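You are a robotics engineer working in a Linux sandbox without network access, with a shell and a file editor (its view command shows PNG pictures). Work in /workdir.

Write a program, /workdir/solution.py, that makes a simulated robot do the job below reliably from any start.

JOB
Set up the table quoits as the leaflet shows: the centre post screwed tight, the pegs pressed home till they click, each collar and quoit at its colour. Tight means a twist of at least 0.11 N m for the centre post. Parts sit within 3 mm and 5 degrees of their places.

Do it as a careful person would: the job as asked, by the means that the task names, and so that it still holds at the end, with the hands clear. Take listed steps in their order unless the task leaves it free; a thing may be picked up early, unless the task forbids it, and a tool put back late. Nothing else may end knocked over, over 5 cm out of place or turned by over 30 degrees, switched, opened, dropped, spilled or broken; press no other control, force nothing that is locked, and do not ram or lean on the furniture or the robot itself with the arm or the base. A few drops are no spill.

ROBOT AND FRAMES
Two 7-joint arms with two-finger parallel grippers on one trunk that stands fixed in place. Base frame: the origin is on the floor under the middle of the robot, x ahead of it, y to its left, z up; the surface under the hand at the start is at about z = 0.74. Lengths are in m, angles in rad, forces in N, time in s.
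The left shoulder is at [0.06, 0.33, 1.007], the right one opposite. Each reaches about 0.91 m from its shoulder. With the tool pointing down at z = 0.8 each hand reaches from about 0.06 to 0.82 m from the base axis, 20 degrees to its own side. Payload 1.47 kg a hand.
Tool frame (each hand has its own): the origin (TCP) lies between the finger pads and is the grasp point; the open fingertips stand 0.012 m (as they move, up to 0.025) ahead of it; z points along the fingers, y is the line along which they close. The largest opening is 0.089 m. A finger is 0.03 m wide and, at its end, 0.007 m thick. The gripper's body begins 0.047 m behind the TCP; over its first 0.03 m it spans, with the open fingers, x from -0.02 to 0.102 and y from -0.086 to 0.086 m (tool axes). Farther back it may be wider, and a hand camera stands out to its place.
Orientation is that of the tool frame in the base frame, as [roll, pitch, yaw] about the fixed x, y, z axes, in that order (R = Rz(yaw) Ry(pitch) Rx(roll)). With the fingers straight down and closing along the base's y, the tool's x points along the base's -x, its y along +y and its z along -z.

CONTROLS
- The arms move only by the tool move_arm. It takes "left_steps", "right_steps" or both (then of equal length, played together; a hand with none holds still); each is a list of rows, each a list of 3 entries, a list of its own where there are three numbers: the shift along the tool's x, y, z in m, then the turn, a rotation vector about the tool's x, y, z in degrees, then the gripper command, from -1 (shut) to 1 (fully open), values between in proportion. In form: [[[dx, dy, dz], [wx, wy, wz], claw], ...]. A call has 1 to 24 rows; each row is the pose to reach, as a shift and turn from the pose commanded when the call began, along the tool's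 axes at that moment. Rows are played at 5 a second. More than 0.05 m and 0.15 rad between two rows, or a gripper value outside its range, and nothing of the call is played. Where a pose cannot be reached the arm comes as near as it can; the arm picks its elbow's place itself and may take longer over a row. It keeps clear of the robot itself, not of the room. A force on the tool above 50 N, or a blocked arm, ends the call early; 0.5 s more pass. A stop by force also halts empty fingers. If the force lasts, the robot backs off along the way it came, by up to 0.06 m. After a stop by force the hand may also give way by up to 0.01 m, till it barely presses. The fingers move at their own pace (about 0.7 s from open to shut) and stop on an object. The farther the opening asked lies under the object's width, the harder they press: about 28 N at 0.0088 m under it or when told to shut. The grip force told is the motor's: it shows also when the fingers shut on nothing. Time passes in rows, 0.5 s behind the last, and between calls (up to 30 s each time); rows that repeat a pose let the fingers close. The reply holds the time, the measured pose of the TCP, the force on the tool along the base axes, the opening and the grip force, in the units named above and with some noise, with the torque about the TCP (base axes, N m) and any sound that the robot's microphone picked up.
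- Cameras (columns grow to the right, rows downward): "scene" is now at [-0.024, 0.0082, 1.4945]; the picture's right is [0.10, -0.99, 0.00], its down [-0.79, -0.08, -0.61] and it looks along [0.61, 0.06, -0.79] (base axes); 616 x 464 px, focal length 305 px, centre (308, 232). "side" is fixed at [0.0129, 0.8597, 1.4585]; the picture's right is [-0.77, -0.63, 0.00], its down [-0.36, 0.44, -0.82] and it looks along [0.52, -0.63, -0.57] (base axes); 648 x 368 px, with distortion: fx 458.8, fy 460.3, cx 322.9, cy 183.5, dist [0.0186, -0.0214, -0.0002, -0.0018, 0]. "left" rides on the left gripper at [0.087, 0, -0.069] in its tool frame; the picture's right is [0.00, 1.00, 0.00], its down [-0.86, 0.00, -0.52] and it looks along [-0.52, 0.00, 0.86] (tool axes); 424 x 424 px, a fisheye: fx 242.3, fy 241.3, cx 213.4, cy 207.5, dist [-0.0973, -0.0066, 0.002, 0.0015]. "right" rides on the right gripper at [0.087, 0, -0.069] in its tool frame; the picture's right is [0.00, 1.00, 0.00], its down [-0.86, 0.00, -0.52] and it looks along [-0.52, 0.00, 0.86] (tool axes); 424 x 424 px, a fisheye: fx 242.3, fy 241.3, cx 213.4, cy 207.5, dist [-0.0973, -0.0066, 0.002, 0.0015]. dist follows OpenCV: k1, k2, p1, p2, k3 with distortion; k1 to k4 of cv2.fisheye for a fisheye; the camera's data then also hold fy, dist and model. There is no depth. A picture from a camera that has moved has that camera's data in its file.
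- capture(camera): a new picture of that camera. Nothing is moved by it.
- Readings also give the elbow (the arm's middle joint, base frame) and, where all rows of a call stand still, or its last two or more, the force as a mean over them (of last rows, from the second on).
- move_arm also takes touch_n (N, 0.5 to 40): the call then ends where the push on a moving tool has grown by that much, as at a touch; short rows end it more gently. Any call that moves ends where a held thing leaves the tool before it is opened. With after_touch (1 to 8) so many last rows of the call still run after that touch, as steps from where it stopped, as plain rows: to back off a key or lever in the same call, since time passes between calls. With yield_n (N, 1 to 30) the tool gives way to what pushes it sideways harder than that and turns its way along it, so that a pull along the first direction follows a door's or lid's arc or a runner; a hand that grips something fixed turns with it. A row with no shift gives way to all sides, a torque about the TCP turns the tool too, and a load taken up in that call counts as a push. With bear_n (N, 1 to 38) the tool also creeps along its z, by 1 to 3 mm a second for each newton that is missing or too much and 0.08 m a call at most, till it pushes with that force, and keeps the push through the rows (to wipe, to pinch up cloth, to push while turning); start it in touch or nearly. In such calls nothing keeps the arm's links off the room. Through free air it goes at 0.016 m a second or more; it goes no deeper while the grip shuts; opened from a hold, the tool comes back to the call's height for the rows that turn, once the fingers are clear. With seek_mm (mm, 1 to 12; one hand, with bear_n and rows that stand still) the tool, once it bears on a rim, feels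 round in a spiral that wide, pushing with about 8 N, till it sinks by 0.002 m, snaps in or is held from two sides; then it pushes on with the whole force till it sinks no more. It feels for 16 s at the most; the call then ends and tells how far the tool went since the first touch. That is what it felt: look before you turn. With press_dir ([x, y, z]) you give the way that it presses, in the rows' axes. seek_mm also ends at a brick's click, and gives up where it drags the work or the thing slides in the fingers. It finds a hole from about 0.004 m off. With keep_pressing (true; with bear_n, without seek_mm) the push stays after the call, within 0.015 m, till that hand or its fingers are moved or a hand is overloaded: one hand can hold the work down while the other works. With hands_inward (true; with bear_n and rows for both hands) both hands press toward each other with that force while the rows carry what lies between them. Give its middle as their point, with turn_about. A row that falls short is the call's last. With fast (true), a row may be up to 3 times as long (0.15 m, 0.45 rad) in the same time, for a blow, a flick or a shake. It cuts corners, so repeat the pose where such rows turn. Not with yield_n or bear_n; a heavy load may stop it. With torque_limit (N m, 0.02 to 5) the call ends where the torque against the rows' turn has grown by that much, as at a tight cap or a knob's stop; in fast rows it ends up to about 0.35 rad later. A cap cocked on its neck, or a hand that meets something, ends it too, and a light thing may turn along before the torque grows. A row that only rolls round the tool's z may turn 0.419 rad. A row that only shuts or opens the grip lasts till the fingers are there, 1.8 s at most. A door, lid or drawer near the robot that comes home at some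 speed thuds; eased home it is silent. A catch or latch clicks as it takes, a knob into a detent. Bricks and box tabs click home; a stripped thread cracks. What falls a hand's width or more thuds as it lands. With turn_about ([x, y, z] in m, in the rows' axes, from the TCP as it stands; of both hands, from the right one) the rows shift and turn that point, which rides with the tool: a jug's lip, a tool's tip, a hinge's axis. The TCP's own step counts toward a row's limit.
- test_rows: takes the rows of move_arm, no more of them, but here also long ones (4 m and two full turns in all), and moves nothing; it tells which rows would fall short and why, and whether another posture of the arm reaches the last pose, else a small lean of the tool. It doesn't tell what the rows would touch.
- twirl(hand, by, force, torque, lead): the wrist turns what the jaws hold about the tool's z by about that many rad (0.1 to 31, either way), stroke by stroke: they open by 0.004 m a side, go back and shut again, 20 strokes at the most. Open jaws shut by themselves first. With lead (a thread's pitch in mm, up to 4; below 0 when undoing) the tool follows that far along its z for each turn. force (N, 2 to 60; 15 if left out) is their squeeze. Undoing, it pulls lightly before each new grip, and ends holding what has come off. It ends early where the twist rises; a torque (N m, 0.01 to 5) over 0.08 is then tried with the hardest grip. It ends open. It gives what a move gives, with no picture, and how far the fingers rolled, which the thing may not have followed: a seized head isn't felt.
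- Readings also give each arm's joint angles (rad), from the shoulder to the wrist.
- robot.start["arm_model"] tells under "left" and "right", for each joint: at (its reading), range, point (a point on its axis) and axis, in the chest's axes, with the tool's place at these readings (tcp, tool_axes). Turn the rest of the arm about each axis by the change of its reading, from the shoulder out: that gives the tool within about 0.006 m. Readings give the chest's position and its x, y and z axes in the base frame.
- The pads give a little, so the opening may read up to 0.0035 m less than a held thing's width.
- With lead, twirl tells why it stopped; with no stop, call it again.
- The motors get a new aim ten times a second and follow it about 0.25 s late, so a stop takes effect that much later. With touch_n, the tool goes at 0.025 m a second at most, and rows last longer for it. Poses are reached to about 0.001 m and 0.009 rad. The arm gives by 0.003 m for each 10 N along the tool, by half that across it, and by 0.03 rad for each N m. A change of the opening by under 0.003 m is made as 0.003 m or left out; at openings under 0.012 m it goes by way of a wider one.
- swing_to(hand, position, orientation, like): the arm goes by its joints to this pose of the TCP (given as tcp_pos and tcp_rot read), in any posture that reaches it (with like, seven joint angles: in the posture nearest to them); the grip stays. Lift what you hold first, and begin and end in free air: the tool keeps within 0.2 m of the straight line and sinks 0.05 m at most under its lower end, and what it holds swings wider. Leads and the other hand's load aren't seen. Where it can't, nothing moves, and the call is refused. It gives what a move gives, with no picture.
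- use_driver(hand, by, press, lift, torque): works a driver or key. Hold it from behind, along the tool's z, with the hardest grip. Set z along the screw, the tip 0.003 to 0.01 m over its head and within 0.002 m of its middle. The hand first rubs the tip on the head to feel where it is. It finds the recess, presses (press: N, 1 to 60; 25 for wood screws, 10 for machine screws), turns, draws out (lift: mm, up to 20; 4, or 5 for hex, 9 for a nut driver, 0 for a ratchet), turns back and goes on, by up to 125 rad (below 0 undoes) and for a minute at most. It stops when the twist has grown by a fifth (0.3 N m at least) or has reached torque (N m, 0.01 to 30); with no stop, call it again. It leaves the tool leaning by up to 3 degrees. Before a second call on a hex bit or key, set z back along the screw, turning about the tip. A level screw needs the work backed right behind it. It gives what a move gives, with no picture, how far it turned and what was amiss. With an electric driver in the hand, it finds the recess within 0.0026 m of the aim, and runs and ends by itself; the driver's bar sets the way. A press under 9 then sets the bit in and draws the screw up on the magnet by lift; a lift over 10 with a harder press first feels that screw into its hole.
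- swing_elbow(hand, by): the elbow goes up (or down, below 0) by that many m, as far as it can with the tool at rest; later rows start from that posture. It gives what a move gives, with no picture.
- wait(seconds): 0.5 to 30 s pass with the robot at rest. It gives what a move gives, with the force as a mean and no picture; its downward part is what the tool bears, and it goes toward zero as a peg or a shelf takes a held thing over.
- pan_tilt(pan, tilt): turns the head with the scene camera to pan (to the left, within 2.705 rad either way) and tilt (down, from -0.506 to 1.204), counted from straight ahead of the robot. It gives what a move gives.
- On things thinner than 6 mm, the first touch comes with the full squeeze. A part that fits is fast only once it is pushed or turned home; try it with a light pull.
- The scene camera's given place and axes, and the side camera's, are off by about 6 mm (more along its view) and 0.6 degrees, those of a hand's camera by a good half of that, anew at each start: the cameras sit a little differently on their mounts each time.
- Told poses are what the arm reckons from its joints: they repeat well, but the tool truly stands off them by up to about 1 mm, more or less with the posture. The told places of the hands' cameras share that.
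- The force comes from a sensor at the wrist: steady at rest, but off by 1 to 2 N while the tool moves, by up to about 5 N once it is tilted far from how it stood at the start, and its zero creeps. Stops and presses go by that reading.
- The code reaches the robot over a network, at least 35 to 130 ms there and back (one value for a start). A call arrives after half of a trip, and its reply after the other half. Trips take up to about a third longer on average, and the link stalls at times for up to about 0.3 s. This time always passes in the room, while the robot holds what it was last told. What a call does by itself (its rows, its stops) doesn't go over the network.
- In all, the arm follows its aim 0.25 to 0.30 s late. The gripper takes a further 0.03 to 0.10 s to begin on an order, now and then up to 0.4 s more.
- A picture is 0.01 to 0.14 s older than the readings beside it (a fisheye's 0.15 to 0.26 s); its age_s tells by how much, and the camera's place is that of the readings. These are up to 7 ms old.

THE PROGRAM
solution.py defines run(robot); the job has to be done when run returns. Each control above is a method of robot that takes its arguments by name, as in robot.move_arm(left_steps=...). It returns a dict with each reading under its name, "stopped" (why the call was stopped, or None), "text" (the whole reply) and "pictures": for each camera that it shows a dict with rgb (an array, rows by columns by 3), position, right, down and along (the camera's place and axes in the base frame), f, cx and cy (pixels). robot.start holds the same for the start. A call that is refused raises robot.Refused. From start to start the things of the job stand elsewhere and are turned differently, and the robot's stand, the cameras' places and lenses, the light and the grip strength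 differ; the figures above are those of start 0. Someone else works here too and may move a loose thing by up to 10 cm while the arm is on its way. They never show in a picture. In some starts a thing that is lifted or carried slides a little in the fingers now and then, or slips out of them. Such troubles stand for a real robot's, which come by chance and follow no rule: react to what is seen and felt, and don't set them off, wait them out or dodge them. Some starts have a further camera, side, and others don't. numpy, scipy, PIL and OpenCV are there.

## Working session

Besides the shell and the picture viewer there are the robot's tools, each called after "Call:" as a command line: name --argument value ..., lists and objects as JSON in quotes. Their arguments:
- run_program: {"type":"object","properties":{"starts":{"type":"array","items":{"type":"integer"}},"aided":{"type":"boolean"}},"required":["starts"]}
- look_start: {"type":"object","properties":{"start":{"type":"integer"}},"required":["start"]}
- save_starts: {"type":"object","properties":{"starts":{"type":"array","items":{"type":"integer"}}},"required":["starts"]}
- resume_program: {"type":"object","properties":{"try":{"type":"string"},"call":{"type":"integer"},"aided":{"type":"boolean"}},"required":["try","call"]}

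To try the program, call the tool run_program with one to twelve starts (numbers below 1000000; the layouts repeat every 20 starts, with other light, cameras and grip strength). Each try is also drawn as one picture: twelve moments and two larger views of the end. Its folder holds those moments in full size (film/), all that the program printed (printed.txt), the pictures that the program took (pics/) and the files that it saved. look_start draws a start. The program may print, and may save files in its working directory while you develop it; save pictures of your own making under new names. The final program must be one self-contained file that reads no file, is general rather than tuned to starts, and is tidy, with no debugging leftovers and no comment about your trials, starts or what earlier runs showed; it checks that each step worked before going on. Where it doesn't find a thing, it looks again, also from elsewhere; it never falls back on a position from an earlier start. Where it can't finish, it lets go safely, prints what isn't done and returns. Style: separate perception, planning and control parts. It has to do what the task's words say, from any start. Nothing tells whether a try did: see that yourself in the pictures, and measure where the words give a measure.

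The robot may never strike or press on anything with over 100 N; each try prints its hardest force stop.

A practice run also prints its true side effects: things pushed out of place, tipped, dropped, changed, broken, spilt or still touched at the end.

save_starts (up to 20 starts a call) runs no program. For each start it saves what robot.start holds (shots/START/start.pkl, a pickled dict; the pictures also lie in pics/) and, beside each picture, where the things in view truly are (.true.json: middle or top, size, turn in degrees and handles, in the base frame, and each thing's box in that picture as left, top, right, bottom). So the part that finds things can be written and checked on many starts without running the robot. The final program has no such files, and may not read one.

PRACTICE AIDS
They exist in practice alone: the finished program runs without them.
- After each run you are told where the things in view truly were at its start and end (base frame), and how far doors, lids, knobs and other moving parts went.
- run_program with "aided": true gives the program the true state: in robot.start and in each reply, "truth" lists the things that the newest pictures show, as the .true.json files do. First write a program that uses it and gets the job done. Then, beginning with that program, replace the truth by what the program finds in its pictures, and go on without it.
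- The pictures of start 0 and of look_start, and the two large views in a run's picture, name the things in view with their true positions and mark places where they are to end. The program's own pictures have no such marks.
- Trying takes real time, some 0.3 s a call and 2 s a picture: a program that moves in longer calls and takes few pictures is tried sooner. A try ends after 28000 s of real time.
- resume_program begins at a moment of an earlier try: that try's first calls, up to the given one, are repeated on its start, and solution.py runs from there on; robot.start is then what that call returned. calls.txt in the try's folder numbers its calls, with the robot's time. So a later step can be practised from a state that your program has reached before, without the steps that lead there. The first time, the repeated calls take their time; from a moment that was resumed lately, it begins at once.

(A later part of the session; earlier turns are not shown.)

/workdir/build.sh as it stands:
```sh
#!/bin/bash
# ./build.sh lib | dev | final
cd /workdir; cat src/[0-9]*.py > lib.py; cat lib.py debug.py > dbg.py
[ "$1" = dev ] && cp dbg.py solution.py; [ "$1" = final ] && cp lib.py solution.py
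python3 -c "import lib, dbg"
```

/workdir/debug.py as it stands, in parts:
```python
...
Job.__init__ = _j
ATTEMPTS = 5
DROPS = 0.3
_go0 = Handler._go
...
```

```bash
cd /workdir && cat src/40_plan.py
```

```text
# ----------------------------------------------------------------------------
# Planning: reach, clearance, grips and routes
# ----------------------------------------------------------------------------

FINGERS_DOWN = np.diag([1.0, -1.0, -1.0, 1.0])
HEADINGS = np.radians(np.arange(0, 360, 10))
TILTS = np.radians([0, 8, 14, 20, 27, 34, 42])
STANDING_UP_TILTS = np.radians([58, 50, 42])
UPPER_ARM, FOREARM = 0.298, 0.351
LONGEST_STRETCH = 0.644
OVERHEAD = DECK + POST.height + 0.014      # nothing of the kit stands higher than this


def hand_pose(position, heading, tilt=0.0):
    """Fingers down with the camera toward the heading, and the fingertips tilted that way too."""
    return frame(position, heading * UP) @ frame(turn=(0, -tilt, 0)) @ FINGERS_DOWN


def bearing(hand, position):
    offset = position - SHOULDER[hand]
    return np.arctan2(offset[1], offset[0])


def coordinates(pose, near):
    """A hand's pose as position, heading (the one next to near) and tilt vector."""
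    tilt = turn_between(-UP, pose[:3, 2])
    return np.r_[pose[:3, 3], near + wrap(yaw_of(frame(turn=-tilt) @ pose) - near), tilt[:2]]


def from_coordinates(values):
    return frame(values[:3], (*values[4:], 0)) @ hand_pose((0, 0, 0), values[3])


def posture(hand, pose):
    """How an arm reaches a pose with its elbow up: the wrist's distance, and the twist and bend of the wrist."""
    axis = pose[:3, 2]
    flange = pose[:3, 3] - 0.247 * axis - SHOULDER[hand]
    outward = unit(flange - axis * (flange @ axis))
    wrist = flange - 0.076 * outward
    stretch = np.linalg.norm(wrist)
    dip = np.arccos(np.clip((stretch ** 2 + FOREARM ** 2 - UPPER_ARM ** 2) / (2 * stretch * FOREARM), -1, 1)) + 0.223
    forearm = Rotation.from_rotvec(dip * unit(np.cross(UP, wrist))).apply(wrist / stretch)
    bend = np.arccos(np.clip(forearm @ axis, -1, 1)) * (1 if axis[2] < forearm[2] or axis @ unit(wrist * (1, 1, 0)) < 0.5 else -1)
    return stretch, np.arccos(np.clip(outward @ pose[:3, 0], -1, 1)), bend


def strain(hand, pose):
    """How awkward a pose is for an arm; infinite where it is out of reach or the wrist might flip over."""
    stretch, twist, bend = posture(hand, pose)
    if stretch > LONGEST_STRETCH or twist > 2.6 or bend < 0.35 or pose[0, 3] < 0.25:
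        return np.inf
    return 1.5 * ramp(stretch, 0.61, LONGEST_STRETCH) ** 2 + 0.05 * twist ** 2 + ramp(twist, 2.0, 2.6) + ramp(bend, 0.65, 0.35)


def clearance(pose, opening, spheres):
    """The least gap between the hand and the spheres, up to 0.05 m."""
    local = (spheres[:, :3] - pose[:3, 3]) @ pose[:3, :3]
    gap = 0.05
    for low, high in hand_boxes(opening):
        outside = np.maximum(np.maximum(low - local, local - high), 0)
        gap = min(gap, (np.sqrt((outside ** 2).sum(1)) - spheres[:, 3]).min(initial=gap))
    return gap


def around(spheres, position, radius):
    return spheres[np.linalg.norm(spheres[:, :2] - position[:2], axis=1) < radius]


def underside(shape, pose):
    return pose[2, 3] - (shape.width if is_on_side(pose) else shape.height) / 2


def neighbours(scene, part, pose):
    """The spheres round a part at some pose, without those of what it rests on."""
    spheres = around(scene.spheres(part), pose[:3, 3], 0.3)
    return spheres[spheres[:, 2] > underside(part.shape, pose)]


def crowding(gap, wanted):
    return np.inf if gap < 0.0012 else 3 * ramp(gap, wanted, 0) ** 2


def floor_gap(scene, pose, width, opening):
    """How far the fingertips stay above the table or tray while they close."""
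    tips = np.vstack([grid((-0.016, 0, 0.016), np.outer((-1, 1), (gap / 2, gap / 2 + 0.008)).ravel(), [fingertip(gap)])
                      for gap in (width, opening)])
    points = apply(pose, tips)
    return (points[:, 2] - scene.floor(points)).min()


def span(shape, on_part):
    """How wide a part is between the pads of a hand that has this pose in its frame."""
    return shape.height if abs(on_part[2, 1]) > 0.7 else shape.width


def hand_on(shape, heading, tilt, setback=0.0, width=None):
    """The hand's pose in the frame of a part that it grips."""
    turned = hand_pose((0, 0, 0), heading, tilt)
    if isinstance(shape, Stick):
        return frame((0, 0, shape.height / 2 - 0.021)) @ turned @ frame((0, 0, -0.006))
    # A low part is taken as far down as the lowest corner of the pads allows.
    depth = min(shape.height / 2 - 0.001, 0.009)
    behind = min(0.015, max(depth * np.tan(np.pi / 4 - tilt), 0.0012 / np.tan(tilt + 1e-6))) + setback
    corner = (-behind * np.cos(heading), -behind * np.sin(heading), -depth)
    return frame(corner) @ turned @ frame((0.015, 0, -fingertip(width or shape.width)))


def skewed(options, shape):
    """The holds also with the pads leaning against the part's sides."""
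    pads = frame((0, 0, fingertip(shape.width) - 0.008))
    return [(on_part @ pads @ frame(turn=(skew, 0, 0)) @ inverse(pads), cost + 8 * abs(skew))
            for on_part, cost in options for skew in np.radians([0, -8, 8, -14, 14])]


def fallen_holds(shape, tilt, rough):
    """Holds across a fallen part near its top; the rough ones are anywhere along it, or from end to end."""
    def hold(along, heading, *details):
        return inverse(ON_SIDE) @ frame((along, 0, 0)) @ hand_on(Fallen(shape), heading, tilt, *details)

    if not rough:
        return [(hold(-max(shape.height / 2 - 0.019, 0), heading), 0.0) for heading in (0, np.pi)]
    options = skewed([(hold(along, heading), 20 * abs(along)) for heading in (0, np.pi)
                      for along in np.linspace(-0.5, 0.5, 7) * (shape.height - shape.tenon)], shape)
    if tilt == 0 and shape.height < FULL_OPENING - 0.012:
        options += [(hold(0, heading, setback, shape.height), 2.0)
                    for heading in (-np.pi / 2, np.pi / 2) for setback in (-0.012, -0.006, 0, 0.006, 0.012)]
    return options


def holds(part, tilt, rough):
    """The hand's possible poses in the frame of a part, each with a cost. Rough ones only serve to move it."""
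    shape = part.shape
    if is_on_side(part.pose):
        return fallen_holds(shape, tilt, rough)
    if isinstance(shape, Bar):
        options = [(hand_on(shape, heading, tilt, setback), 20 * setback) for heading in (0, np.pi) for setback in (0.041, 0.05, 0.06)]
        return skewed(options, shape) if rough else options
    setbacks = (0.005, 0.009) if rough and tilt == 0 else (0.0,)
    return [(hand_on(shape, heading, tilt, setback), 0.0) for heading in HEADINGS for setback in setbacks]


class Grasp:
    def __init__(self, hand, on_part, opening, cost):
        self.hand, self.on_part, self.opening, self.cost = hand, on_part, opening, cost


def grasps(scene, part, hand, tilt, rough):
    """The ways of a hand to take a part at that tilt, the best first."""
    spheres = neighbours(scene, part, part.pose)
    found = []
    for on_part, cost in holds(part, tilt, rough):
        pose, width = part.pose @ on_part, span(part.shape, on_part)
        cost += max(strain(hand, pose), strain(hand, shifted(pose, 0.05 * UP)))
        cost += sum(2.0 for failed in part.missed if np.allclose(failed[:3], pose[:3], atol=0.3) and distance(failed, pose) < 0.015)
        if not np.isfinite(cost):
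            continue
        for play in (0.012, 0.007):
            opening = width + play
            rise = max(0.0, 0.0008 - floor_gap(scene, pose, width, opening))
            raised = shifted(pose, rise * UP)
            gap = min(clearance(shifted(raised, up * UP), opening, spheres) for up in (0, 0.03))
            total = cost + crowding(gap, 0.012) + 4 * rise / 0.003 + 60 * (0.012 - play)
            if np.isfinite(total) and rise < part.pose[2, 3] - underside(part.shape, part.pose) - 0.002:
                found.append(Grasp(hand, inverse(part.pose) @ raised, opening, total))
    return sorted(found, key=lambda grasp: grasp.cost)


def can_be_taken(scene, part, rough):
    return any(grasps(scene, part, hand, tilt, rough) for tilt in TILTS for hand in HANDS)


def in_the_way(scene, part):
    """The nearest loose part beside this one that can be put elsewhere; None if there is none."""
    def gap(other):
        return np.linalg.norm(part.spheres[:, None, :3] - other.spheres[:, :3], axis=2).min()

    movable = [other for other in scene.loose() if other is not part and other.pose is not None
               and (is_on_side(other.pose) or not isinstance(other.shape, Stick))]
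    return next((other for other in sorted(movable, key=gap) if gap(other) < 0.04
                 and any(can_be_taken(scene, other, rough) for rough in (False, True))), None)


class Placing:
    """How a held part goes to its target: turned by spin about its axis, and let go drop above it."""

    def __init__(self, spin, drop, cost):
        self.spin, self.drop, self.cost = spin, drop, cost


def placing(scene, part, hand, on_part, target):
    """The best way to bring a part that is held so to a target pose; None if there is none."""
    shape, width = part.shape, span(part.shape, on_part)
    spheres, opening = neighbours(scene, part, target), width + 0.01
    threaded = isinstance(shape, (Collar, Quoit)) and distance(target, scene.target(part)) < 0.005
    best = None
    for spin in [0.0] if isinstance(shape, Bar) else HEADINGS:
        pose = target @ frame(turn=spin * UP) @ on_part
        tilt = np.pi - lean_of(pose)
        cost = max(strain(hand, pose), strain(hand, shifted(pose, (0.1 if threaded else 0.04) * UP))) + 3 * tilt
        if tilt > 1.0 or not np.isfinite(cost) or (best and cost > best.cost):
            continue
        # Where a tall stick meets the palm before the ring is down, the ring slides the rest.
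        for drop in np.arange(0, 0.027, 0.002) if threaded else (0.0, 0.002, 0.004):
            low = shifted(pose, drop * UP)
            gap = clearance(low, opening, spheres)
            if gap > 0.0025 and lowest_point(low, width, NO_SPHERES) > underside(shape, target) - 0.001:
                gap = min(gap, clearance(shifted(low, 0.03 * UP), opening, spheres))
                total = cost + crowding(gap, 0.008) + crowding(clearance(low, opening, scene.leaflet), 0.035)
                total += drop * (200 if isinstance(shape, Quoit) else 60)
                if np.isfinite(total) and (best is None or total < best.cost):
                    best = Placing(spin, drop, total)
                if gap > 0.004:
                    break
    return best


def transfer(scene, part, target, hands=HANDS, rough=False):
    """The best grasp from which a part can be brought to a target pose; None if there is none.

    A fallen part is taken with the fingers slanting toward its foot, and stood up by slanting them the other way.
    """
    tilts = STANDING_UP_TILTS if is_on_side(part.pose) and not is_on_side(target) else TILTS
    best, least = None, np.inf
    for tilt, hand in itertools.product(tilts, hands):
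        if tilts is TILTS and 3 * tilt > least:
            break
        few = isinstance(part.shape, Bar) or is_on_side(part.pose)
        for grasp in grasps(scene, part, hand, tilt, rough)[:12 if few else 1]:
            way = placing(scene, part, hand, grasp.on_part, target) if grasp.cost < least else None
            if way and grasp.cost + way.cost < least:
                best, least = grasp, grasp.cost + way.cost
    return best


def fingertip_pose(scene, part, point):
    """The hand, and its pose, that best presses down on a point of a part with the shut fingertips."""
    spheres = around(scene.spheres(part), point, 0.3)
    options = []
    for hand, heading, tilt in itertools.product(HANDS, HEADINGS, TILTS):
        pose = hand_pose(point, heading, tilt) @ frame((0.004, 0, -fingertip(0.0)))
        cost = strain(hand, shifted(pose, 0.025 * UP)) + 3 * tilt
        if np.isfinite(cost):
            options.append((cost + crowding(clearance(pose, 0.0, spheres), 0.02), hand, pose))
    return min(options, key=lambda option: option[0])[1:]


def resting_places(scene, part):
    """Poses on the bare table, near the robot's middle, where a part can be put down and taken again."""
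    fallen, long = is_on_side(part.pose), isinstance(part.shape, Bar)
    if long:
        footprint = grid(np.arange(-0.14, 0.141, 0.01), (-0.03, 0, 0.03), [0])
    else:
        footprint = np.vstack([circle(radius, count=12) for radius in (0.015, 0.03, 0.045)])
    height = TABLE + (part.shape.width if fallen else part.shape.height) / 2
    spheres = scene.spheres(part)
    places = []
    for x, y, yaw in itertools.product(np.arange(0.4, 0.8, 0.02), np.arange(-0.3, 0.7, 0.02),
                                       np.radians([-90, -45, 0, 45, 90]) if long or fallen else [0.0]):
        pose = frame((x, y, height), yaw * UP)
        points = apply(pose, footprint)
        if scene.is_bare(points):
            gap = np.linalg.norm(points[::3, None, :2] - around(spheres, pose[:3, 3], 0.25)[:, :2], axis=2).min(initial=0.04)
            if gap > 0.012:
                places.append((np.hypot(x - 0.5, y - scene.cross.pose[1, 3] / 2) - 3 * gap, pose))
    kept = []
    for _, pose in sorted(places, key=lambda entry: entry[0]):
        if all(distance(pose, other) > 0.05 or abs(yaw_of(pose) - yaw_of(other)) > 0.1 for other in kept):
            kept.append(pose)
    return [pose @ ON_SIDE if fallen else pose for pose in kept[:40]]


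def within_reach(hand, pose):
    """The pose, drawn back toward the shoulder as far as the arm needs."""
    for _ in range(40):
        if posture(hand, pose)[0] < LONGEST_STRETCH - 0.002:
            break
        pose = shifted(pose, 0.005 * unit((SHOULDER[hand] - pose[:3, 3]) * (1, 1, 0)))
    return pose


def viewpoint(scene, hand, point, height, heading, tilt):
    """A free pose with the camera at that height, looking at a point; None if there is none."""
    turned = hand_pose((0, 0, 0), heading, tilt)
    along = turned[:3, :3] @ CAMERA_ALONG
    pose = within_reach(hand, shifted(turned, point + along * (height - point[2]) / along[2] - turned[:3, :3] @ CAMERA_AT))
    free = np.isfinite(strain(hand, pose)) and clearance(pose, FULL_OPENING, scene.spheres()) > 0.015
    return pose if free else None


def lowest_point(pose, opening, load):
    tips = apply(pose, grid((-0.015, 0.015), (-opening / 2, opening / 2), [fingertip(opening)]))
    held = carried(pose, load)
    return min(tips[:, 2].min(), (held[:, 2] - held[:, 3]).min(initial=np.inf))


def route(hand, start, goal, opening, spheres, load=NO_SPHERES):
    """Waypoints, as coordinates, that lead up, across and down to the goal; load is in the tool frame."""
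    goal = coordinates(goal, bearing(hand, goal[:3, 3]))

    def is_free(a, b):
        count = int(max(np.linalg.norm((b - a)[:3]) / 0.015, abs(b - a)[3:].max() / 0.12)) + 2
        for values in np.linspace(a, b, count):
            pose = from_coordinates(values)
            near = around(spheres, values, 0.25)
            held = carried(pose, load[::1 + len(load) // 40])
            gaps = np.linalg.norm(held[:, None, :3] - near[:, :3], axis=2) - held[:, 3:] - near[:, 3]
            if min(clearance(pose, opening, near), gaps.min(initial=1)) < 0.01:
                return False
        return True

    def raised(end, rise, back):
        pose = from_coordinates(end)
        rise += max(0.0, OVERHEAD - lowest_point(pose, opening, load))
        return np.r_[within_reach(hand, shifted(pose, (-back, 0, rise)))[:3, 3], end[3:]]

    for rise, back in ((0, 0), (0.02, 0), (0.04, 0), (0.02, 0.05), (0.06, 0.1), (0.12, 0.2)):
        middle = [raised(start, rise, 0), raised(start, rise, back), raised(goal, rise, back), raised(goal, rise, 0)]
        if all(is_free(a, b) for a, b in zip(middle, middle[1:])):
            return middle + [goal]
    raise Setback("there is no free way for the %s hand" % hand)
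```

```bash
cd /workdir && cat src/50_control.py src/55_skills.py
```

```text
# ----------------------------------------------------------------------------
# Control: one arm with its hand and camera
# ----------------------------------------------------------------------------

class Link:
    """The robot, its latest readings, and how many clicks it has heard."""

    def __init__(self, robot):
        self.robot = robot
        self.readings = robot.start
        self.clicks = 0

    def call(self, control, **arguments):
        try:
            reply = getattr(self.robot, control)(**arguments)
        except self.robot.Refused as refusal:
            raise Setback("%s was refused: %s" % (control, refusal))
        if "left_tcp_pos" in reply:
            self.readings = reply
        for line in reply["text"].splitlines():
            self.clicks += line.startswith("heard") and ("snap" in line or "click" in line)
        return reply


class Arm:
    def __init__(self, link, hand):
        self.link, self.hand = link, hand
        self.camera = Camera()
        self.aim = self.pose           # the commanded pose, which the robot does not tell
        self.asked = self.opening
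        self.part = None
        self.on_part = None            # the hand's pose in the frame of the held part

    def reading(self, name):
        return np.array(self.link.readings["%s_%s" % (self.hand, name)])

    @property
    def pose(self):
        pose = frame(self.reading("tcp_pos"))
        pose[:3, :3] = Rotation.from_euler("xyz", self.reading("tcp_rot")).as_matrix()
        return pose

    @property
    def opening(self):
        return float(self.reading("gripper_width"))

    @property
    def force(self):
        return self.reading("force")

    @property
    def coordinates(self):
        wrist = self.reading("joint angles")[6] * (1 if self.hand == "left" else -1)
        return coordinates(self.aim, bearing(self.hand, self.aim[:3, 3]) + wrist)

    @property
    def wound_up(self):
        """Whether the shoulder has turned round behind the upper arm, where its range soon ends."""
        return abs(self.reading("joint angles")[2]) > np.pi / 2

    @property
    def held_pose(self):
        return self.pose @ inverse(self.on_part)

    @property
    def load(self):
        """The spheres of the held part in the tool frame."""
        return carried(inverse(self.on_part), self.part.shape.spheres) if self.part else NO_SPHERES

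    def _play(self, rows, **options):
        """Play rows of (shift, turn) in the tool's axes; gives why the call stopped, or None."""
        claw = float(np.clip(2 * self.asked / FULL_OPENING - 1, -1, 1))
        steps = [[[float(v) for v in shift], [float(v) for v in np.degrees(turn)], claw] for shift, turn in rows]
        stopped = self.link.call("move_arm", **{self.hand + "_steps": steps}, **options)["stopped"]
        self.aim = self.pose if stopped else self.aim @ frame(*rows[-1])
        if self.part is not None:
            self.part.pose = self.held_pose
            if self.opening < span(self.part.shape, self.on_part) - 0.008:
                lost, _ = self.part, self.forget_part()
                lost.pose = None
                raise Setback("the %s left the fingers" % lost.name)
        return stopped

    def _rows(self, poses):
        steps = [inverse(self.aim) @ pose for pose in poses]
        return [(step[:3, 3], Rotation.from_matrix(step[:3, :3]).as_rotvec()) for step in steps]

    def forget_part(self):
        if self.part is not None:
            self.part.held, self.part.views = False, []
        self.part = self.on_part = None

    def _sweep(self, waypoints):
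        stride = 0.025 if self.part else 0.04
        poses, here = [], self.coordinates
        for there in waypoints:
            span = max(np.linalg.norm((there - here)[:3]) / stride, np.linalg.norm((there - here)[3:]) / 0.125)
            if span > 0.02 or there is waypoints[-1]:
                # The first and the last row of a stretch are half as long as the others.
                count = max(int(np.ceil(span)), 1)
                poses += [from_coordinates(here + min((row + 0.5) / count, 1) * (there - here)) for row in range(count + 1)]
                here = there
        poses += poses[-1:] * 2
        for first in range(0, len(poses), 24):
            stopped = self._play(self._rows(poses[first:first + 24]))
            if stopped:
                raise Setback("the %s arm was stopped: %s" % (self.hand, stopped))

    def follow(self, waypoints):
        """Go through free air by waypoints given as coordinates, and come to rest."""
        for remaining in (waypoints, waypoints[-1:]):
            self._sweep(remaining)
            off = inverse(self.aim) @ self.pose
            shift, turn = off[:3, 3], Rotation.from_matrix(off[:3, :3]).as_rotvec()
            if np.linalg.norm(shift) < 0.003 and np.linalg.norm(turn) < 0.03:
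                self.aim = self.aim @ frame(0.25 * shift, 0.25 * turn)
                return
            self.aim = self.pose
        if np.linalg.norm(shift) > 0.015 or np.linalg.norm(turn) > 0.1:
            raise Setback("the %s arm fell short by %.3f m" % (self.hand, np.linalg.norm(shift)))

    def move(self, pose):
        self.follow([coordinates(pose, self.coordinates[3])])

    def trim(self, pose):
        """Come as near to a pose close by as the joints' steps allow."""
        for _ in range(3):
            error = pose[:3, 3] - self.pose[:3, 3]
            turn = Rotation.from_matrix(pose[:3, :3] @ self.pose[:3, :3].T).magnitude()
            if np.linalg.norm(error[:2]) < 0.0005 and abs(error[2]) < 0.002 and turn < 0.012:
                return
            self.move(pose)

    def feel(self, pose, force):
        """Go slowly to a pose; True where something was touched on the way."""
        here, there = self.coordinates, coordinates(pose, self.coordinates[3])
        count = int(np.clip(max(np.linalg.norm((there - here)[:3]) / 0.004, abs(there - here)[3:].max() / 0.05), 1, 21)) + 1
        poses = [from_coordinates(values) for values in np.linspace(here, there, count + 1)[1:]]
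        return self._play(self._rows(poses + poses[-1:] * 2), touch_n=force) is not None

    def step(self, shift=(0, 0, 0), roll=0.0):
        """A small step of the commanded pose, also under load; the forces are read at rest after it."""
        self._play([(self.aim[:3, :3].T @ shift, (0, 0, roll))] * 3)

    def _downward(self):
        return [float(v) for v in self.aim[:3, :3].T @ -UP]

    def seek(self, radius_mm, force):
        """Bear down and feel round for a hole."""
        self._play([((0, 0, 0), (0, 0, 0))] * 5, bear_n=force, seek_mm=radius_mm, press_dir=self._downward())
        self.aim = self.pose

    def roll(self, angle, **options):
        """Turn the tool about its own axis; True where the twist ended the turn."""
        count = int(np.ceil(abs(angle) / (0.2 if "torque_limit" in options else 0.4)))
        return self._play([((0, 0, 0), (0, 0, angle * i / count)) for i in range(1, count + 1)], **options) is not None

    def unwind(self, joints):
        """Bring the arm back near these joint angles, with the hand ending where it is."""
        if abs(self.reading("joint angles") - joints).max() > 0.45:
            with contextlib.suppress(Setback):
                self.link.call("swing_to", hand=self.hand, like=list(joints), position=self.reading("tcp_pos").tolist(),
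                               orientation=self.reading("tcp_rot").tolist())
            self.aim = self.pose

    def set_opening(self, opening):
        self.asked = min(opening, FULL_OPENING)
        self._play([((0, 0, 0), (0, 0, 0))])

    def lean_in(self, depth):
        """Aim deeper under load. The arm then gives outward, which a step toward the shoulder makes up for."""
        inward = unit((SHOULDER[self.hand] - self.pose[:3, 3]) * (1, 1, 0))
        self.step(depth * (0.3 * inward - UP) + np.clip(0.0003 * self.force * (1, 1, 0), -0.002, 0.002))

    def bear(self, force):
        """Push straight down with about that force."""
        for _ in range(12):
            missing = force - self.force[2]
            if abs(missing) < 2:
                break
            self.lean_in(np.clip(0.0007 * missing, -0.008, 0.006))

    def ease(self):
        """Take a push back."""
        for _ in range(8):
            if self.force[2] < 2:
                break
            self.lean_in(-min(0.0007 * self.force[2], 0.008))
        self.aim = self.pose

    def grip(self, part):
        """Shut the fingers on a part, which they centre and square up between them."""
        self.set_opening(0.0)
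        held = inverse(self.pose) @ part.pose
        width = span(part.shape, inverse(held))
        if not -0.005 < self.opening - width < 0.003:
            raise Setback("the fingers shut to %.4f m on the %s" % (self.opening, part.name))
        if width == part.shape.width:
            axis = unit(held[:3, 2] * (1, 0, 1))
            across = np.array([0.0, np.sign(held[1, 1]) if isinstance(part.shape, Bar) else 1.0, 0.0])
            held[:3, :3] = np.column_stack([np.cross(across, axis), across, axis])
        held[1, 3] = 0.0
        self.part, self.on_part, part.held = part, inverse(held), True
        part.pose = self.held_pose

    def release(self, opening):
        self.forget_part()
        self.set_opening(opening)

    def look(self):
        picture = self.link.call("capture", camera=self.hand)["pictures"][self.hand]
        return View(picture, self.camera, self.pose, self.opening)



# ----------------------------------------------------------------------------
# Control: looking round, fetching and carrying
# ----------------------------------------------------------------------------

# Where the cameras look, as (x, y, heading, tilt). The slanting views show the sticks clear of their rack.
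DOWN, SLANT = CAMERA_TILT, CAMERA_TILT + 0.26
SURVEY = {"right": [(0.56, -0.38, 1.0, DOWN), (0.56, -0.1, -0.7, DOWN)],
          "left": [(0.6, 0.57, -0.7, DOWN), (0.52, 0.45, -0.9, SLANT), (0.62, 0.37, -1.0, DOWN),
                   (0.52, 0.3, 1.0, SLANT), (0.56, 0.13, 0.7, DOWN)]}
WIDER_SURVEY = {"right": [(0.48, -0.52, 0.7, DOWN), (0.7, -0.45, 0.7, DOWN), (0.68, -0.2, -0.7, DOWN),
                          (0.5, -0.25, -0.9, SLANT), (0.5, 0.0, -0.6, SLANT)],
                "left": [(0.48, 0.7, -0.6, DOWN), (0.72, 0.66, -0.4, DOWN), (0.76, 0.45, -0.5, DOWN),
                         (0.66, 0.22, 0.7, DOWN), (0.45, 0.35, 1.1, DOWN)]}
PARKED_JOINTS = (-0.59, -0.4, 0.0, 2.3, 0.0, 1.23, -0.59)


class Handler:
    """Both arms at the table, and what they know of it."""

    def __init__(self, robot):
        self.link = Link(robot)
        self.arms = {hand: Arm(self.link, hand) for hand in HANDS}
        self.scene = Scene()

    def _go(self, arm, pose):
        arm.follow(route(arm.hand, arm.coordinates, pose, arm.opening, self.scene.spheres(arm.part), arm.load))

    def park(self, arm):
        pose = hand_pose((0.36, 1.6 * SHOULDER[arm.hand][1], 1.0), 0.0)
        if distance(arm.pose, pose) > 0.02:
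            self._go(arm, pose)
            arm.unwind(PARKED_JOINTS)

    def travel(self, arm, pose):
        """Take a hand over everything to a pose, with the other one out of the way."""
        for other in self.arms.values():
            if other is not arm:
                self.park(other)
        if arm.wound_up:
            self.park(arm)
        self._go(arm, pose)

    def rise(self, arm, height):
        arm.move(within_reach(arm.hand, shifted(arm.pose, height * UP)))

    def holder(self, part):
        return next((arm for arm in self.arms.values() if arm.part is part), None)

    def look_at(self, arm, point, height, heading, tilt):
        """A view of a point; None where the hand cannot go."""
        pose = viewpoint(self.scene, arm.hand, np.asarray(point), height, heading, tilt)
        if pose is None:
            return None
        if arm.part is None:
            arm.asked = FULL_OPENING
        self.travel(arm, pose)
        return arm.look()

    def overview(self, spots):
        views = [self.look_at(self.arms[hand], (x, y, TABLE), 1.04, heading, tilt)
                 for hand in spots for x, y, heading, tilt in spots[hand]]
        return [view for view in views if view]

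    def calibrate(self, arm):
        """Learn how a hand's camera sits from views of the lower bar all round."""
        for _ in range(3):
            middle = self.scene.cross.pose[:3, 3]
            ways = ((0.96, 1.6, 0.0), (0.96, 0.8, CAMERA_TILT), (0.95, 0.0, 0.0), (0.96, -1.6, 0.0), (0.99, -2.4, 0.0))
            views = [self.look_at(arm, middle, height, bearing(arm.hand, middle) + heading, tilt) for height, heading, tilt in ways]
            views = [view for view in views if view]
            if len(views) >= 3:
                mount, pose, match = calibrate(views, self.scene.cross.shape, self.scene.cross.pose)
                if match > 0.6:
                    arm.camera.mount = mount
                    self.scene.move_cross(pose)
                    return
            self.look_for_cross(arm)
        raise Setback("the %s camera's views of the lower bar do not agree" % arm.hand)

    def get_bearings(self):
        """Find the leaflet, the trays and the lower bar, calibrate the cameras, and find the parts."""
        for arm in self.arms.values():
            self.park(arm)
        views = self.overview(SURVEY)
        if not self.scene.find_cross(Plan(views)):
            views += self.overview(WIDER_SURVEY)
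            if not self.scene.find_cross(Plan(views)):
                raise Setback("the lower bar is not in sight")
        self.scene.read_surroundings(Plan(views))
        for arm in self.arms.values():
            self.calibrate(arm)
        plan = Plan(views)
        self.scene.read_surroundings(plan)
        self.scene.find_parts(plan)

    def survey(self, part):
        """Find the cross and the parts anew; look from more places if the one that is wanted is missing."""
        scene, views = self.scene, []
        if not scene.post.seated:
            scene.book(scene.upper, False)
        for spots in (SURVEY, WIDER_SURVEY):
            views += self.overview(spots)
            plan = Plan(views)
            found = scene.find_cross(plan)
            if found:
                scene.read_surroundings(plan)
                scene.review(views, slack=0.0015)
                scene.find_parts(plan)
                if part.pose is not None:
                    return
        if not found:
            raise Setback("the cross is not in sight")

    def look_for_cross(self, arm):
        """Find the cross anew with one hand; False if it is not in sight."""
        views = []
        for x, y, heading in ((0.62, 0.05, 0.0), (0.55, -0.05, -0.6), (0.55, 0.15, 0.6)):
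            views += self.overview({arm.hand: [(x, y, bearing(arm.hand, np.array([x, y, 0])) + heading, 0.3)]})
            if views and self.scene.find_cross(Plan(views)):
                return True
        return False

    def inspect(self):
        """Look at the cross from all round; True if every part is at its seat."""
        middle, views = self.scene.cross.pose[:3, 3], []
        for hand, arm in self.arms.items():
            views += [self.look_at(arm, middle, 1.0, bearing(hand, middle) + heading, 0.15) for heading in (-1.3, 1.3)]
        views = [view for view in views if view]
        if len(views) < 2 or not self.scene.track_cross(views):
            raise Setback("the cross is not where it was")
        self.scene.review(views)
        return not self.scene.loose()

    def _track(self, arm, part):
        if not self.scene.track(part, arm.look()):
            raise Setback("the %s is not where it was" % part.name)

    def fetch(self, part, choose):
        """Pick a part up by the grasp that choose(hands) gives, and lift it.

        Gives the arm, or None where a closer look at the part calls for another plan.
        """
        def hover(height):
            return within_reach(arm.hand, shifted(part.pose @ grasp.on_part, height * UP))

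        grasp = choose(HANDS)
        arm = self.arms[grasp.hand]
        arm.asked = FULL_OPENING
        high = OVERHEAD - lowest_point(part.pose @ grasp.on_part, grasp.opening, NO_SPHERES)
        self.travel(arm, hover(max(high, 0.07)))
        self._track(arm, part)
        grasp = choose([arm.hand])
        if grasp is None:
            return None
        arm.set_opening(grasp.opening)
        self.travel(arm, hover(0.03))
        self._track(arm, part)
        goal = part.pose @ grasp.on_part
        if not np.allclose(goal[:3, :3], arm.pose[:3, :3], atol=0.3):
            return None
        arm.move(hover(0.022))
        part.missed.append(goal)
        if arm.feel(goal, 4):
            if arm.pose[2, 3] > goal[2, 3] + 0.003:
                raise Setback("the fingers touched something above the %s" % part.name)
            arm.step(0.001 * UP)
        arm.grip(part)
        arm.move(shifted(arm.pose, 0.02 * UP))
        part.missed.pop()
        self.check_grip(arm, arm.look())
        return arm

    def check_grip(self, arm, view):
        """Follow a held part that has sunk between the pads or swung about them."""
        shape, held = arm.part.shape, arm.held_pose
        swing = 0.01 if isinstance(shape, Stick) else 0.06
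        steady = Fit(shape, held, [view], (0.0007, 0.0002, 0.0005, 0.003, 0.01, 0.003), reach=3)
        slid = Fit(shape, held, [view], (0.0007, 0.0002, 0.004, 0.003, swing, 0.003), reach=14)
        sunk = held[2, 3] - slid.pose[2, 3]
        if sunk > -0.0015 and slid.match > max(0.55, steady.match + (0.02 if sunk > 0.002 else 0.15)):
            arm.on_part = inverse(slid.pose) @ arm.pose

    def hover(self, arm, heights):
        """Bring the held part down to each height above its seat, looking at it and at the cross every time.

        Gives the hand's pose for letting go.
        """
        part, scene = arm.part, self.scene
        way = placing(scene, part, arm.hand, arm.on_part, scene.target(part))
        if way is None:
            raise Setback("the %s hand cannot bring the %s to its place" % (arm.hand, part.name))

        def goal(height):
            return shifted(scene.target(part) @ frame(turn=way.spin * UP) @ arm.on_part, height * UP)

        for height in heights:
            if height == heights[0]:
                self.travel(arm, within_reach(arm.hand, goal(height)))
            else:
                arm.move(goal(height + way.drop))
            view = arm.look()
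            self.check_grip(arm, view)
            if not scene.track_cross([view]):
                raise Setback("the cross is not where it was")
            arm.trim(goal(height + way.drop * (height != heights[0])))
        return goal(way.drop)

    def let_go(self, arm):
        """Open the fingers and take them up clear of everything."""
        arm.release(arm.opening + 0.012)
        self.withdraw(arm)

    def withdraw(self, arm):
        height = OVERHEAD - lowest_point(arm.pose, arm.opening, arm.load)
        if height > 0:
            self.rise(arm, height)

    def put_down(self, arm, place):
        """Lay the held part on the table at a pose."""
        part = arm.part
        way = placing(self.scene, part, arm.hand, arm.on_part, place)
        if way is None:
            raise Setback("the %s hand cannot put the %s down" % (arm.hand, part.name))
        goal = place @ frame(turn=way.spin * UP) @ arm.on_part
        self.travel(arm, shifted(goal, 0.03 * UP))
        arm.feel(shifted(goal, -0.008 * UP), 4)
        self.let_go(arm)
        part.pose = place

    def put_aside(self, arm):
        """Lay the held part on any free piece of the table."""
        for place in resting_places(self.scene, arm.part):
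            if placing(self.scene, arm.part, arm.hand, arm.on_part, place):
                return self.put_down(arm, place)
        raise Setback("there is no room to put the %s down" % arm.part.name)
```

```bash
cd /workdir && cat src/60_job.py
```

```text
# ----------------------------------------------------------------------------
# The job
# ----------------------------------------------------------------------------

ATTEMPTS = 7
STROKE = 4.6                       # how far the wrist turns the post at a time


class Job(Handler):
    def height_over_seat(self, arm):
        return arm.held_pose[2, 3] - self.scene.target(arm.part)[2, 3]

    def overhead(self, part):
        """How high over its seat a part clears everything."""
        return OVERHEAD - underside(part.shape, self.scene.target(part))

    def relay(self, part):
        """Put a part down where a hand can take it on to its seat, or else clear away what lies beside it."""
        scene, lying_at = self.scene, part.pose
        for rough in (False, True):
            for place in resting_places(scene, part) if can_be_taken(scene, part, rough) else []:
                def choose(hands):
                    return transfer(scene, part, place, hands, rough)

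                part.pose = place
                onward = transfer(scene, part, scene.target(part))
                part.pose = lying_at
                if onward and choose(HANDS):
                    arm = self.fetch(part, choose)
                    return arm and self.put_down(arm, place)
        other = in_the_way(scene, part)
        if other is None or any(can_be_taken(scene, part, rough) for rough in (False, True)):
            raise Setback("no hand can take the %s" % part.name)
        self.relay(other)

    def take(self, part):
        """The arm that holds a part so that it can bring it to its seat."""
        def choose(hands):
            return transfer(self.scene, part, self.scene.target(part), hands)

        for arm in self.arms.values():
            if arm.part is not None and (arm.part is not part or not placing(self.scene, part, arm.hand, arm.on_part, self.scene.target(part))):
                self.put_aside(arm)
        if part.pose is None:
            raise Setback("the %s is not in sight" % part.name)
        for _ in range(6):
            if part.held:
                return self.holder(part)
            if choose(HANDS):
                self.fetch(part, choose)
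            else:
                self.relay(part)
        raise Setback("the %s does not come to hand" % part.name)

    def lower(self, arm, goal, entered):
        """Lower the held part until it is at most so high above its seat; feel round where it meets a rim."""
        arm.feel(shifted(goal, -0.001 * UP), 4)
        for radius_mm in (4, 8):
            if self.height_over_seat(arm) > entered:
                arm.seek(radius_mm, 8)
        if self.height_over_seat(arm) > entered:
            raise Setback("the %s did not go in" % arm.part.name)

    def leave(self, arm):
        """Let go of a part at its seat, and look whether it has stayed there."""
        part = arm.part
        part.placings += 1
        arm.ease()
        arm.release(arm.opening + 0.012)
        self.scene.book(part, True)
        self.withdraw(arm)
        view = arm.look()
        if not self.scene.track_cross([view]):
            raise Setback("the cross is not where it was")
        self.scene.check_seat(part, [view])
        if part.pose is None:
            raise Setback("the %s does not seem to be at its place" % part.name)

    def lay_upper_bar(self, part):
        arm = self.take(part)
        self.lower(arm, self.hover(arm, (0.08, 0.031)), 0.003)
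        self.leave(arm)

    def stand_post(self, part):
        arm = self.take(part)
        self.lower(arm, self.hover(arm, (0.07, 0.022)), 0.008)
        self.leave(arm)

    def run_down(self, arm):
        """Turn the post with the fingers, bearing down on it so that the cross stays put; True once it gets stiff."""
        arm.set_opening(0.0)
        if abs(arm.opening - POST.width) > 0.005:
            self.scene.book(self.scene.post, False)
            raise Setback("the fingers did not meet the centre post")
        arm.bear(10)
        stiff = arm.roll(STROKE, torque_limit=0.08)
        arm.ease()
        arm.set_opening(0.034)
        return stiff

    def tighten(self, arm, start, push):
        """Turn the post under the palm, which bears more twist than the fingers; gives the twist that it stands."""
        if not arm.feel(shifted(start, -0.04 * UP), 3):
            raise Setback("the palm did not meet the centre post")
        arm.bear(push)
        arm.roll(STROKE - 0.5, torque_limit=1.7 * TIGHT)
        arm.bear(push)
        twists = [0.0, 0.0]
        while len(twists) < 9 and min(twists[-2:]) < 2 * TIGHT:
            arm.step(roll=0.05)
            twists.append(arm.reading("torque")[2])
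        arm.ease()
        return np.median(twists[-3:])

    def screw_post(self, post):
        arm = min(self.arms.values(), key=lambda arm: strain(arm.hand, post.pose @ hand_on(POST, 0.0, 0.0)))
        heading = bearing(arm.hand, post.pose[:3, 3]) + STROKE / 2
        on_post = hand_on(POST, heading, 0.0)
        arm.asked = 0.04
        self.travel(arm, shifted(on_post, post.pose[:3, 3] + 0.05 * UP))
        if not self.scene.track_cross([arm.look()]):
            raise Setback("the cross is not where it was")
        start = shifted(on_post, post.pose[:3, 3])

        def return_stroke():
            if arm.pose[2, 3] < start[2, 3] - 0.01:
                self.rise(arm, 0.008)
            arm.roll(arm.coordinates[3] - heading)
            arm.move(start)

        arm.move(shifted(start, 0.03 * UP))
        if arm.feel(start, 4):
            raise Setback("the fingers touched something above the centre post")
        for _ in range(5):
            stiff = self.run_down(arm)
            return_stroke()
            if stiff:
                break
        for push in (28, 28, 32, 36, 36, 36, 36, 36):
            post.fast = self.tighten(arm, start, push) > 1.6 * TIGHT
            if post.fast:
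                return self.withdraw(arm)
            return_stroke()
        raise Setback("the centre post does not get tight")

    def press(self, arm, deepest):
        """Push straight down until there is a click; True if there was one."""
        clicks = self.link.clicks
        for _ in range(24):
            if self.link.clicks > clicks or arm.force[2] > 42 or arm.pose[2, 3] < deepest:
                break
            arm.lean_in(0.003)
        arm.ease()
        return self.link.clicks > clicks

    def insert_peg(self, peg):
        arm = self.take(peg)
        goal = self.hover(arm, (self.overhead(peg), TENON + 0.008))
        self.lower(arm, goal, TENON - 0.0015)
        peg.fast = self.press(arm, goal[2, 3] - 0.004)
        self.leave(arm)

    def press_home(self, peg):
        """Press on the top of a peg with the shut fingertips."""
        hand, goal = fingertip_pose(self.scene, peg, apply(peg.pose, (0, 0, PEG.height / 2)))
        arm = self.arms[hand]
        arm.asked = 0.0
        self.travel(arm, shifted(goal, 0.025 * UP))
        if not arm.feel(shifted(goal, -0.003 * UP), 3):
            self.scene.book(peg, False)
            raise Setback("the fingertips did not meet the %s" % peg.name)
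        peg.fast = self.press(arm, goal[2, 3] - 0.004) or arm.pose[2, 3] < goal[2, 3] + 0.002
        self.withdraw(arm)
        if not peg.fast:
            raise Setback("the %s does not go home" % peg.name)

    def thread_ring(self, ring):
        arm = self.take(ring)
        goal = self.hover(arm, (self.overhead(ring),))
        if isinstance(ring.shape, Quoit):
            arm.move(shifted(goal, 0.02 * UP))
            arm.trim(shifted(goal, 0.02 * UP))
        self.lower(arm, goal, 0.04)
        self.leave(arm)

    def to_do(self):
        """What is left of the leaflet's steps, in their order, as (words, action, part)."""
        scene = self.scene
        steps = [(scene.upper.seated, "lay the %s", self.lay_upper_bar, scene.upper),
                 (scene.post.seated, "stand the %s on the cross", self.stand_post, scene.post),
                 (scene.post.fast, "screw the %s tight", self.screw_post, scene.post)]
        for peg in scene.pegs:
            steps += [(peg.seated, "put in the %s", self.insert_peg, peg), (peg.fast, "press home the %s", self.press_home, peg)]
        steps += [(ring.seated, "put on the %s", self.thread_ring, ring) for ring in scene.collars + scene.quoits]
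        return [(words % part.name, action, part) for done, words, action, part in steps if not done]

    def recover(self, part):
        """After a setback: take the hands up and see how things stand."""
        if part in self.scene.loose() and part.pose is not None:
            self.scene.mirages.append(part.pose)
        for arm in self.arms.values():
            arm.ease()
            if arm.part is None and arm.asked == 0:
                arm.set_opening(arm.opening + 0.012)
            self.withdraw(arm)
            self.park(arm)
        if not (part.held and self.look_for_cross(self.holder(part))):
            self.survey(part)

    def next_step(self):
        return (self.to_do() or [("inspect the set", None, self.scene.cross)])[0]

    def work(self):
        """Do the steps; after a setback, look round and take up the first one that is not done."""
        attempts, troubled = collections.Counter(), False
        while True:
            words, action, part = self.next_step()
            attempts[words] += 1
            if attempts[words] > ATTEMPTS:
                raise Setback("%d attempts to %s have failed" % (ATTEMPTS, words))
            try:
                if troubled:
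                    self.recover(part)
                    troubled = False
                    words, action, part = self.next_step()
                if action:
                    action(part)
                elif self.inspect():
                    return
            except Setback as setback:
                print("Setback while trying to %s: %s." % (words, setback))
                troubled = True

    def finish(self):
        """Lay down whatever is still held, and take the hands away."""
        for arm in sorted(self.arms.values(), key=lambda arm: arm.part is None):
            for _ in range(3):
                try:
                    arm.ease()
                    self.withdraw(arm)
                    if arm.part is not None:
                        self.put_aside(arm)
                    self.park(arm)
                    break
                except Setback as setback:
                    print("Setback while taking the %s hand away: %s." % (arm.hand, setback))


def run(robot):
    job = Job(robot)
    try:
        job.get_bearings()
        job.work()
    except Setback as setback:
        print("Stopped: %s." % setback)
    job.finish()
    left = [words for words, _, _ in job.to_do()]
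    print("Not done: %s." % "; ".join(left) if left else "The table quoits are set up.")
```

```bash
cd /workdir && sed -i 's/^DROPS = 0.3/DROPS = 0.0/; s/^ATTEMPTS = 5/ATTEMPTS = 7/' debug.py && ./build.sh dev && cat ev.py && (timeout 560 python3 ev.py 02 2>&1 | tail -40)
```

```text
from dev import *
ims=[]
for f in sorted(glob.glob('cache/%s*'%(sys.argv[1] if len(sys.argv)>1 else ''))):
    vs,T,_=pickle.load(open(f,'rb'))
    for v in vs: v.scores={}
    t=time.time(); P=Plan(vs); S=Scene(); S.read_surroundings(P); ok=S.find_cross(P); S.find_parts(P)
    dbg._STATE['truth']=T; out=[]
    pegs=np.array([t['centre'] for t in T if t['name']=='peg']); pegs=pegs[np.argsort(pegs[:,1])]
    dbg._STATE['truth']=T+[dict(name='peg',centre=list(2*pegs[0]-pegs[1]),yaw=0,tilt=0)]
    for p in S.parts:
        if p.pose is None: out.append(p.name+' MISSING'); continue
        key={'upper bar':'upper cross'}.get(p.name,'peg' if p.shape is PEG else p.name)
        tt=min((t for t in dbg._STATE['truth'] if key in t['name']),key=lambda t:np.linalg.norm(t['centre']-p.pose[:3,3]))
        e=(p.pose[:3,3]-tt['centre'])*1000; dl=np.degrees(lean_of(p.pose))-tt['tilt']
        if np.linalg.norm(e)>2.6 or abs(dl)>4: out.append('%s %s l%.0f/%d'%(p.name,np.round(e,1),np.degrees(lean_of(p.pose)),tt['tilt']))
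    print(f[6:-4],ok,'leaf',S.leaflet[:,:2].min(0,initial=9),S.leaflet[:,1].max(initial=-9).round(2),'trays %.3f'%(S.trays.sum()*Plan.cell**2),len(P.standing(True)),'%.1fs'%(time.time()-t),out)
    im=np.dstack([S.trays*150+P.field*60,P.bare*120+P.field*60,(P.score('grey',TRAY)*200)]).astype(np.uint8)
    for c in P.standing(True): cv2.circle(im,tuple(int(x) for x in ((c-Plan.corner)/Plan.cell)[::-1]),3,(255,255,255),1)
    for c in S.leaflet[::15,:2]: cv2.circle(im,tuple(int(x) for x in ((c-Plan.corner)/Plan.cell)[::-1]),2,(255,255,0),1)
    ims.append(top(im))
mont(ims[:12],'pics/m.png',3,0.7)
020_32 True leaf [ 0.767  -0.0485] 0.42 trays 0.142 10 12.1s ['upper bar [-1.   0.9  2.3] l4/0']
020_33 True leaf [ 0.8052 -0.2964] 0.17 trays 0.145 10 12.1s []
020_34 True leaf [ 0.8029 -0.2501] 0.21 trays 0.143 10 12.0s []
020_35 True leaf [ 0.7863 -0.214 ] 0.25 trays 0.140 10 12.3s []
021_36 True leaf [ 0.7869 -0.1739] 0.29 trays 0.142 10 13.1s ['white quoit [ 2.2 -1.4  0.5] l0/0']
021_37 True leaf [ 0.7828 -0.1683] 0.3 trays 0.143 10 12.2s []
021_38 True leaf [ 0.8051 -0.2893] 0.18 trays 0.140 10 12.1s ['upper bar [ 1.4  2.2 -0. ] l0/0']
021_39 True leaf [ 0.8264 -0.1811] 0.28 trays 0.141 10 12.2s []
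021_42 True leaf [ 0.818  -0.0657] 0.4 trays 0.142 10 12.4s []
021_43 True leaf [ 0.8372 -0.1101] 0.35 trays 0.142 10 12.7s []
022_44 True leaf [ 0.7631 -0.1652] 0.3 trays 0.141 10 12.6s []
022_45 True leaf [ 0.822  -0.1245] 0.34 trays 0.141 10 12.7s []
022_46 True leaf [ 0.8023 -0.0988] 0.36 trays 0.142 10 12.5s ['yellow collar [ 0.1 -0.5  3.9] l3/0', 'red collar [ 0.3 -1.2  3.7] l1/0']
022_47 True leaf [ 0.8157 -0.0985] 0.36 trays 0.138 10 13.7s ['upper bar [-0.6  0.1  1.9] l12/0', 'centre post [0.8 2.9 0.3] l0/0']
023_48 True leaf [ 0.7606 -0.1659] 0.3 trays 0.144 10 12.3s []
023_49 True leaf [ 0.8003 -0.1566] 0.31 trays 0.146 10 12.1s []
023_50 True leaf [ 0.8772 -0.0926] 0.37 trays 0.145 10 12.1s []
023_51 True leaf [ 0.812  -0.1199] 0.35 trays 0.142 10 12.2s ['upper bar [-0.2  0.9  2.5] l1/0']
023_52 True leaf [ 0.7697 -0.0403] 0.43 trays 0.141 10 12.0s []
```

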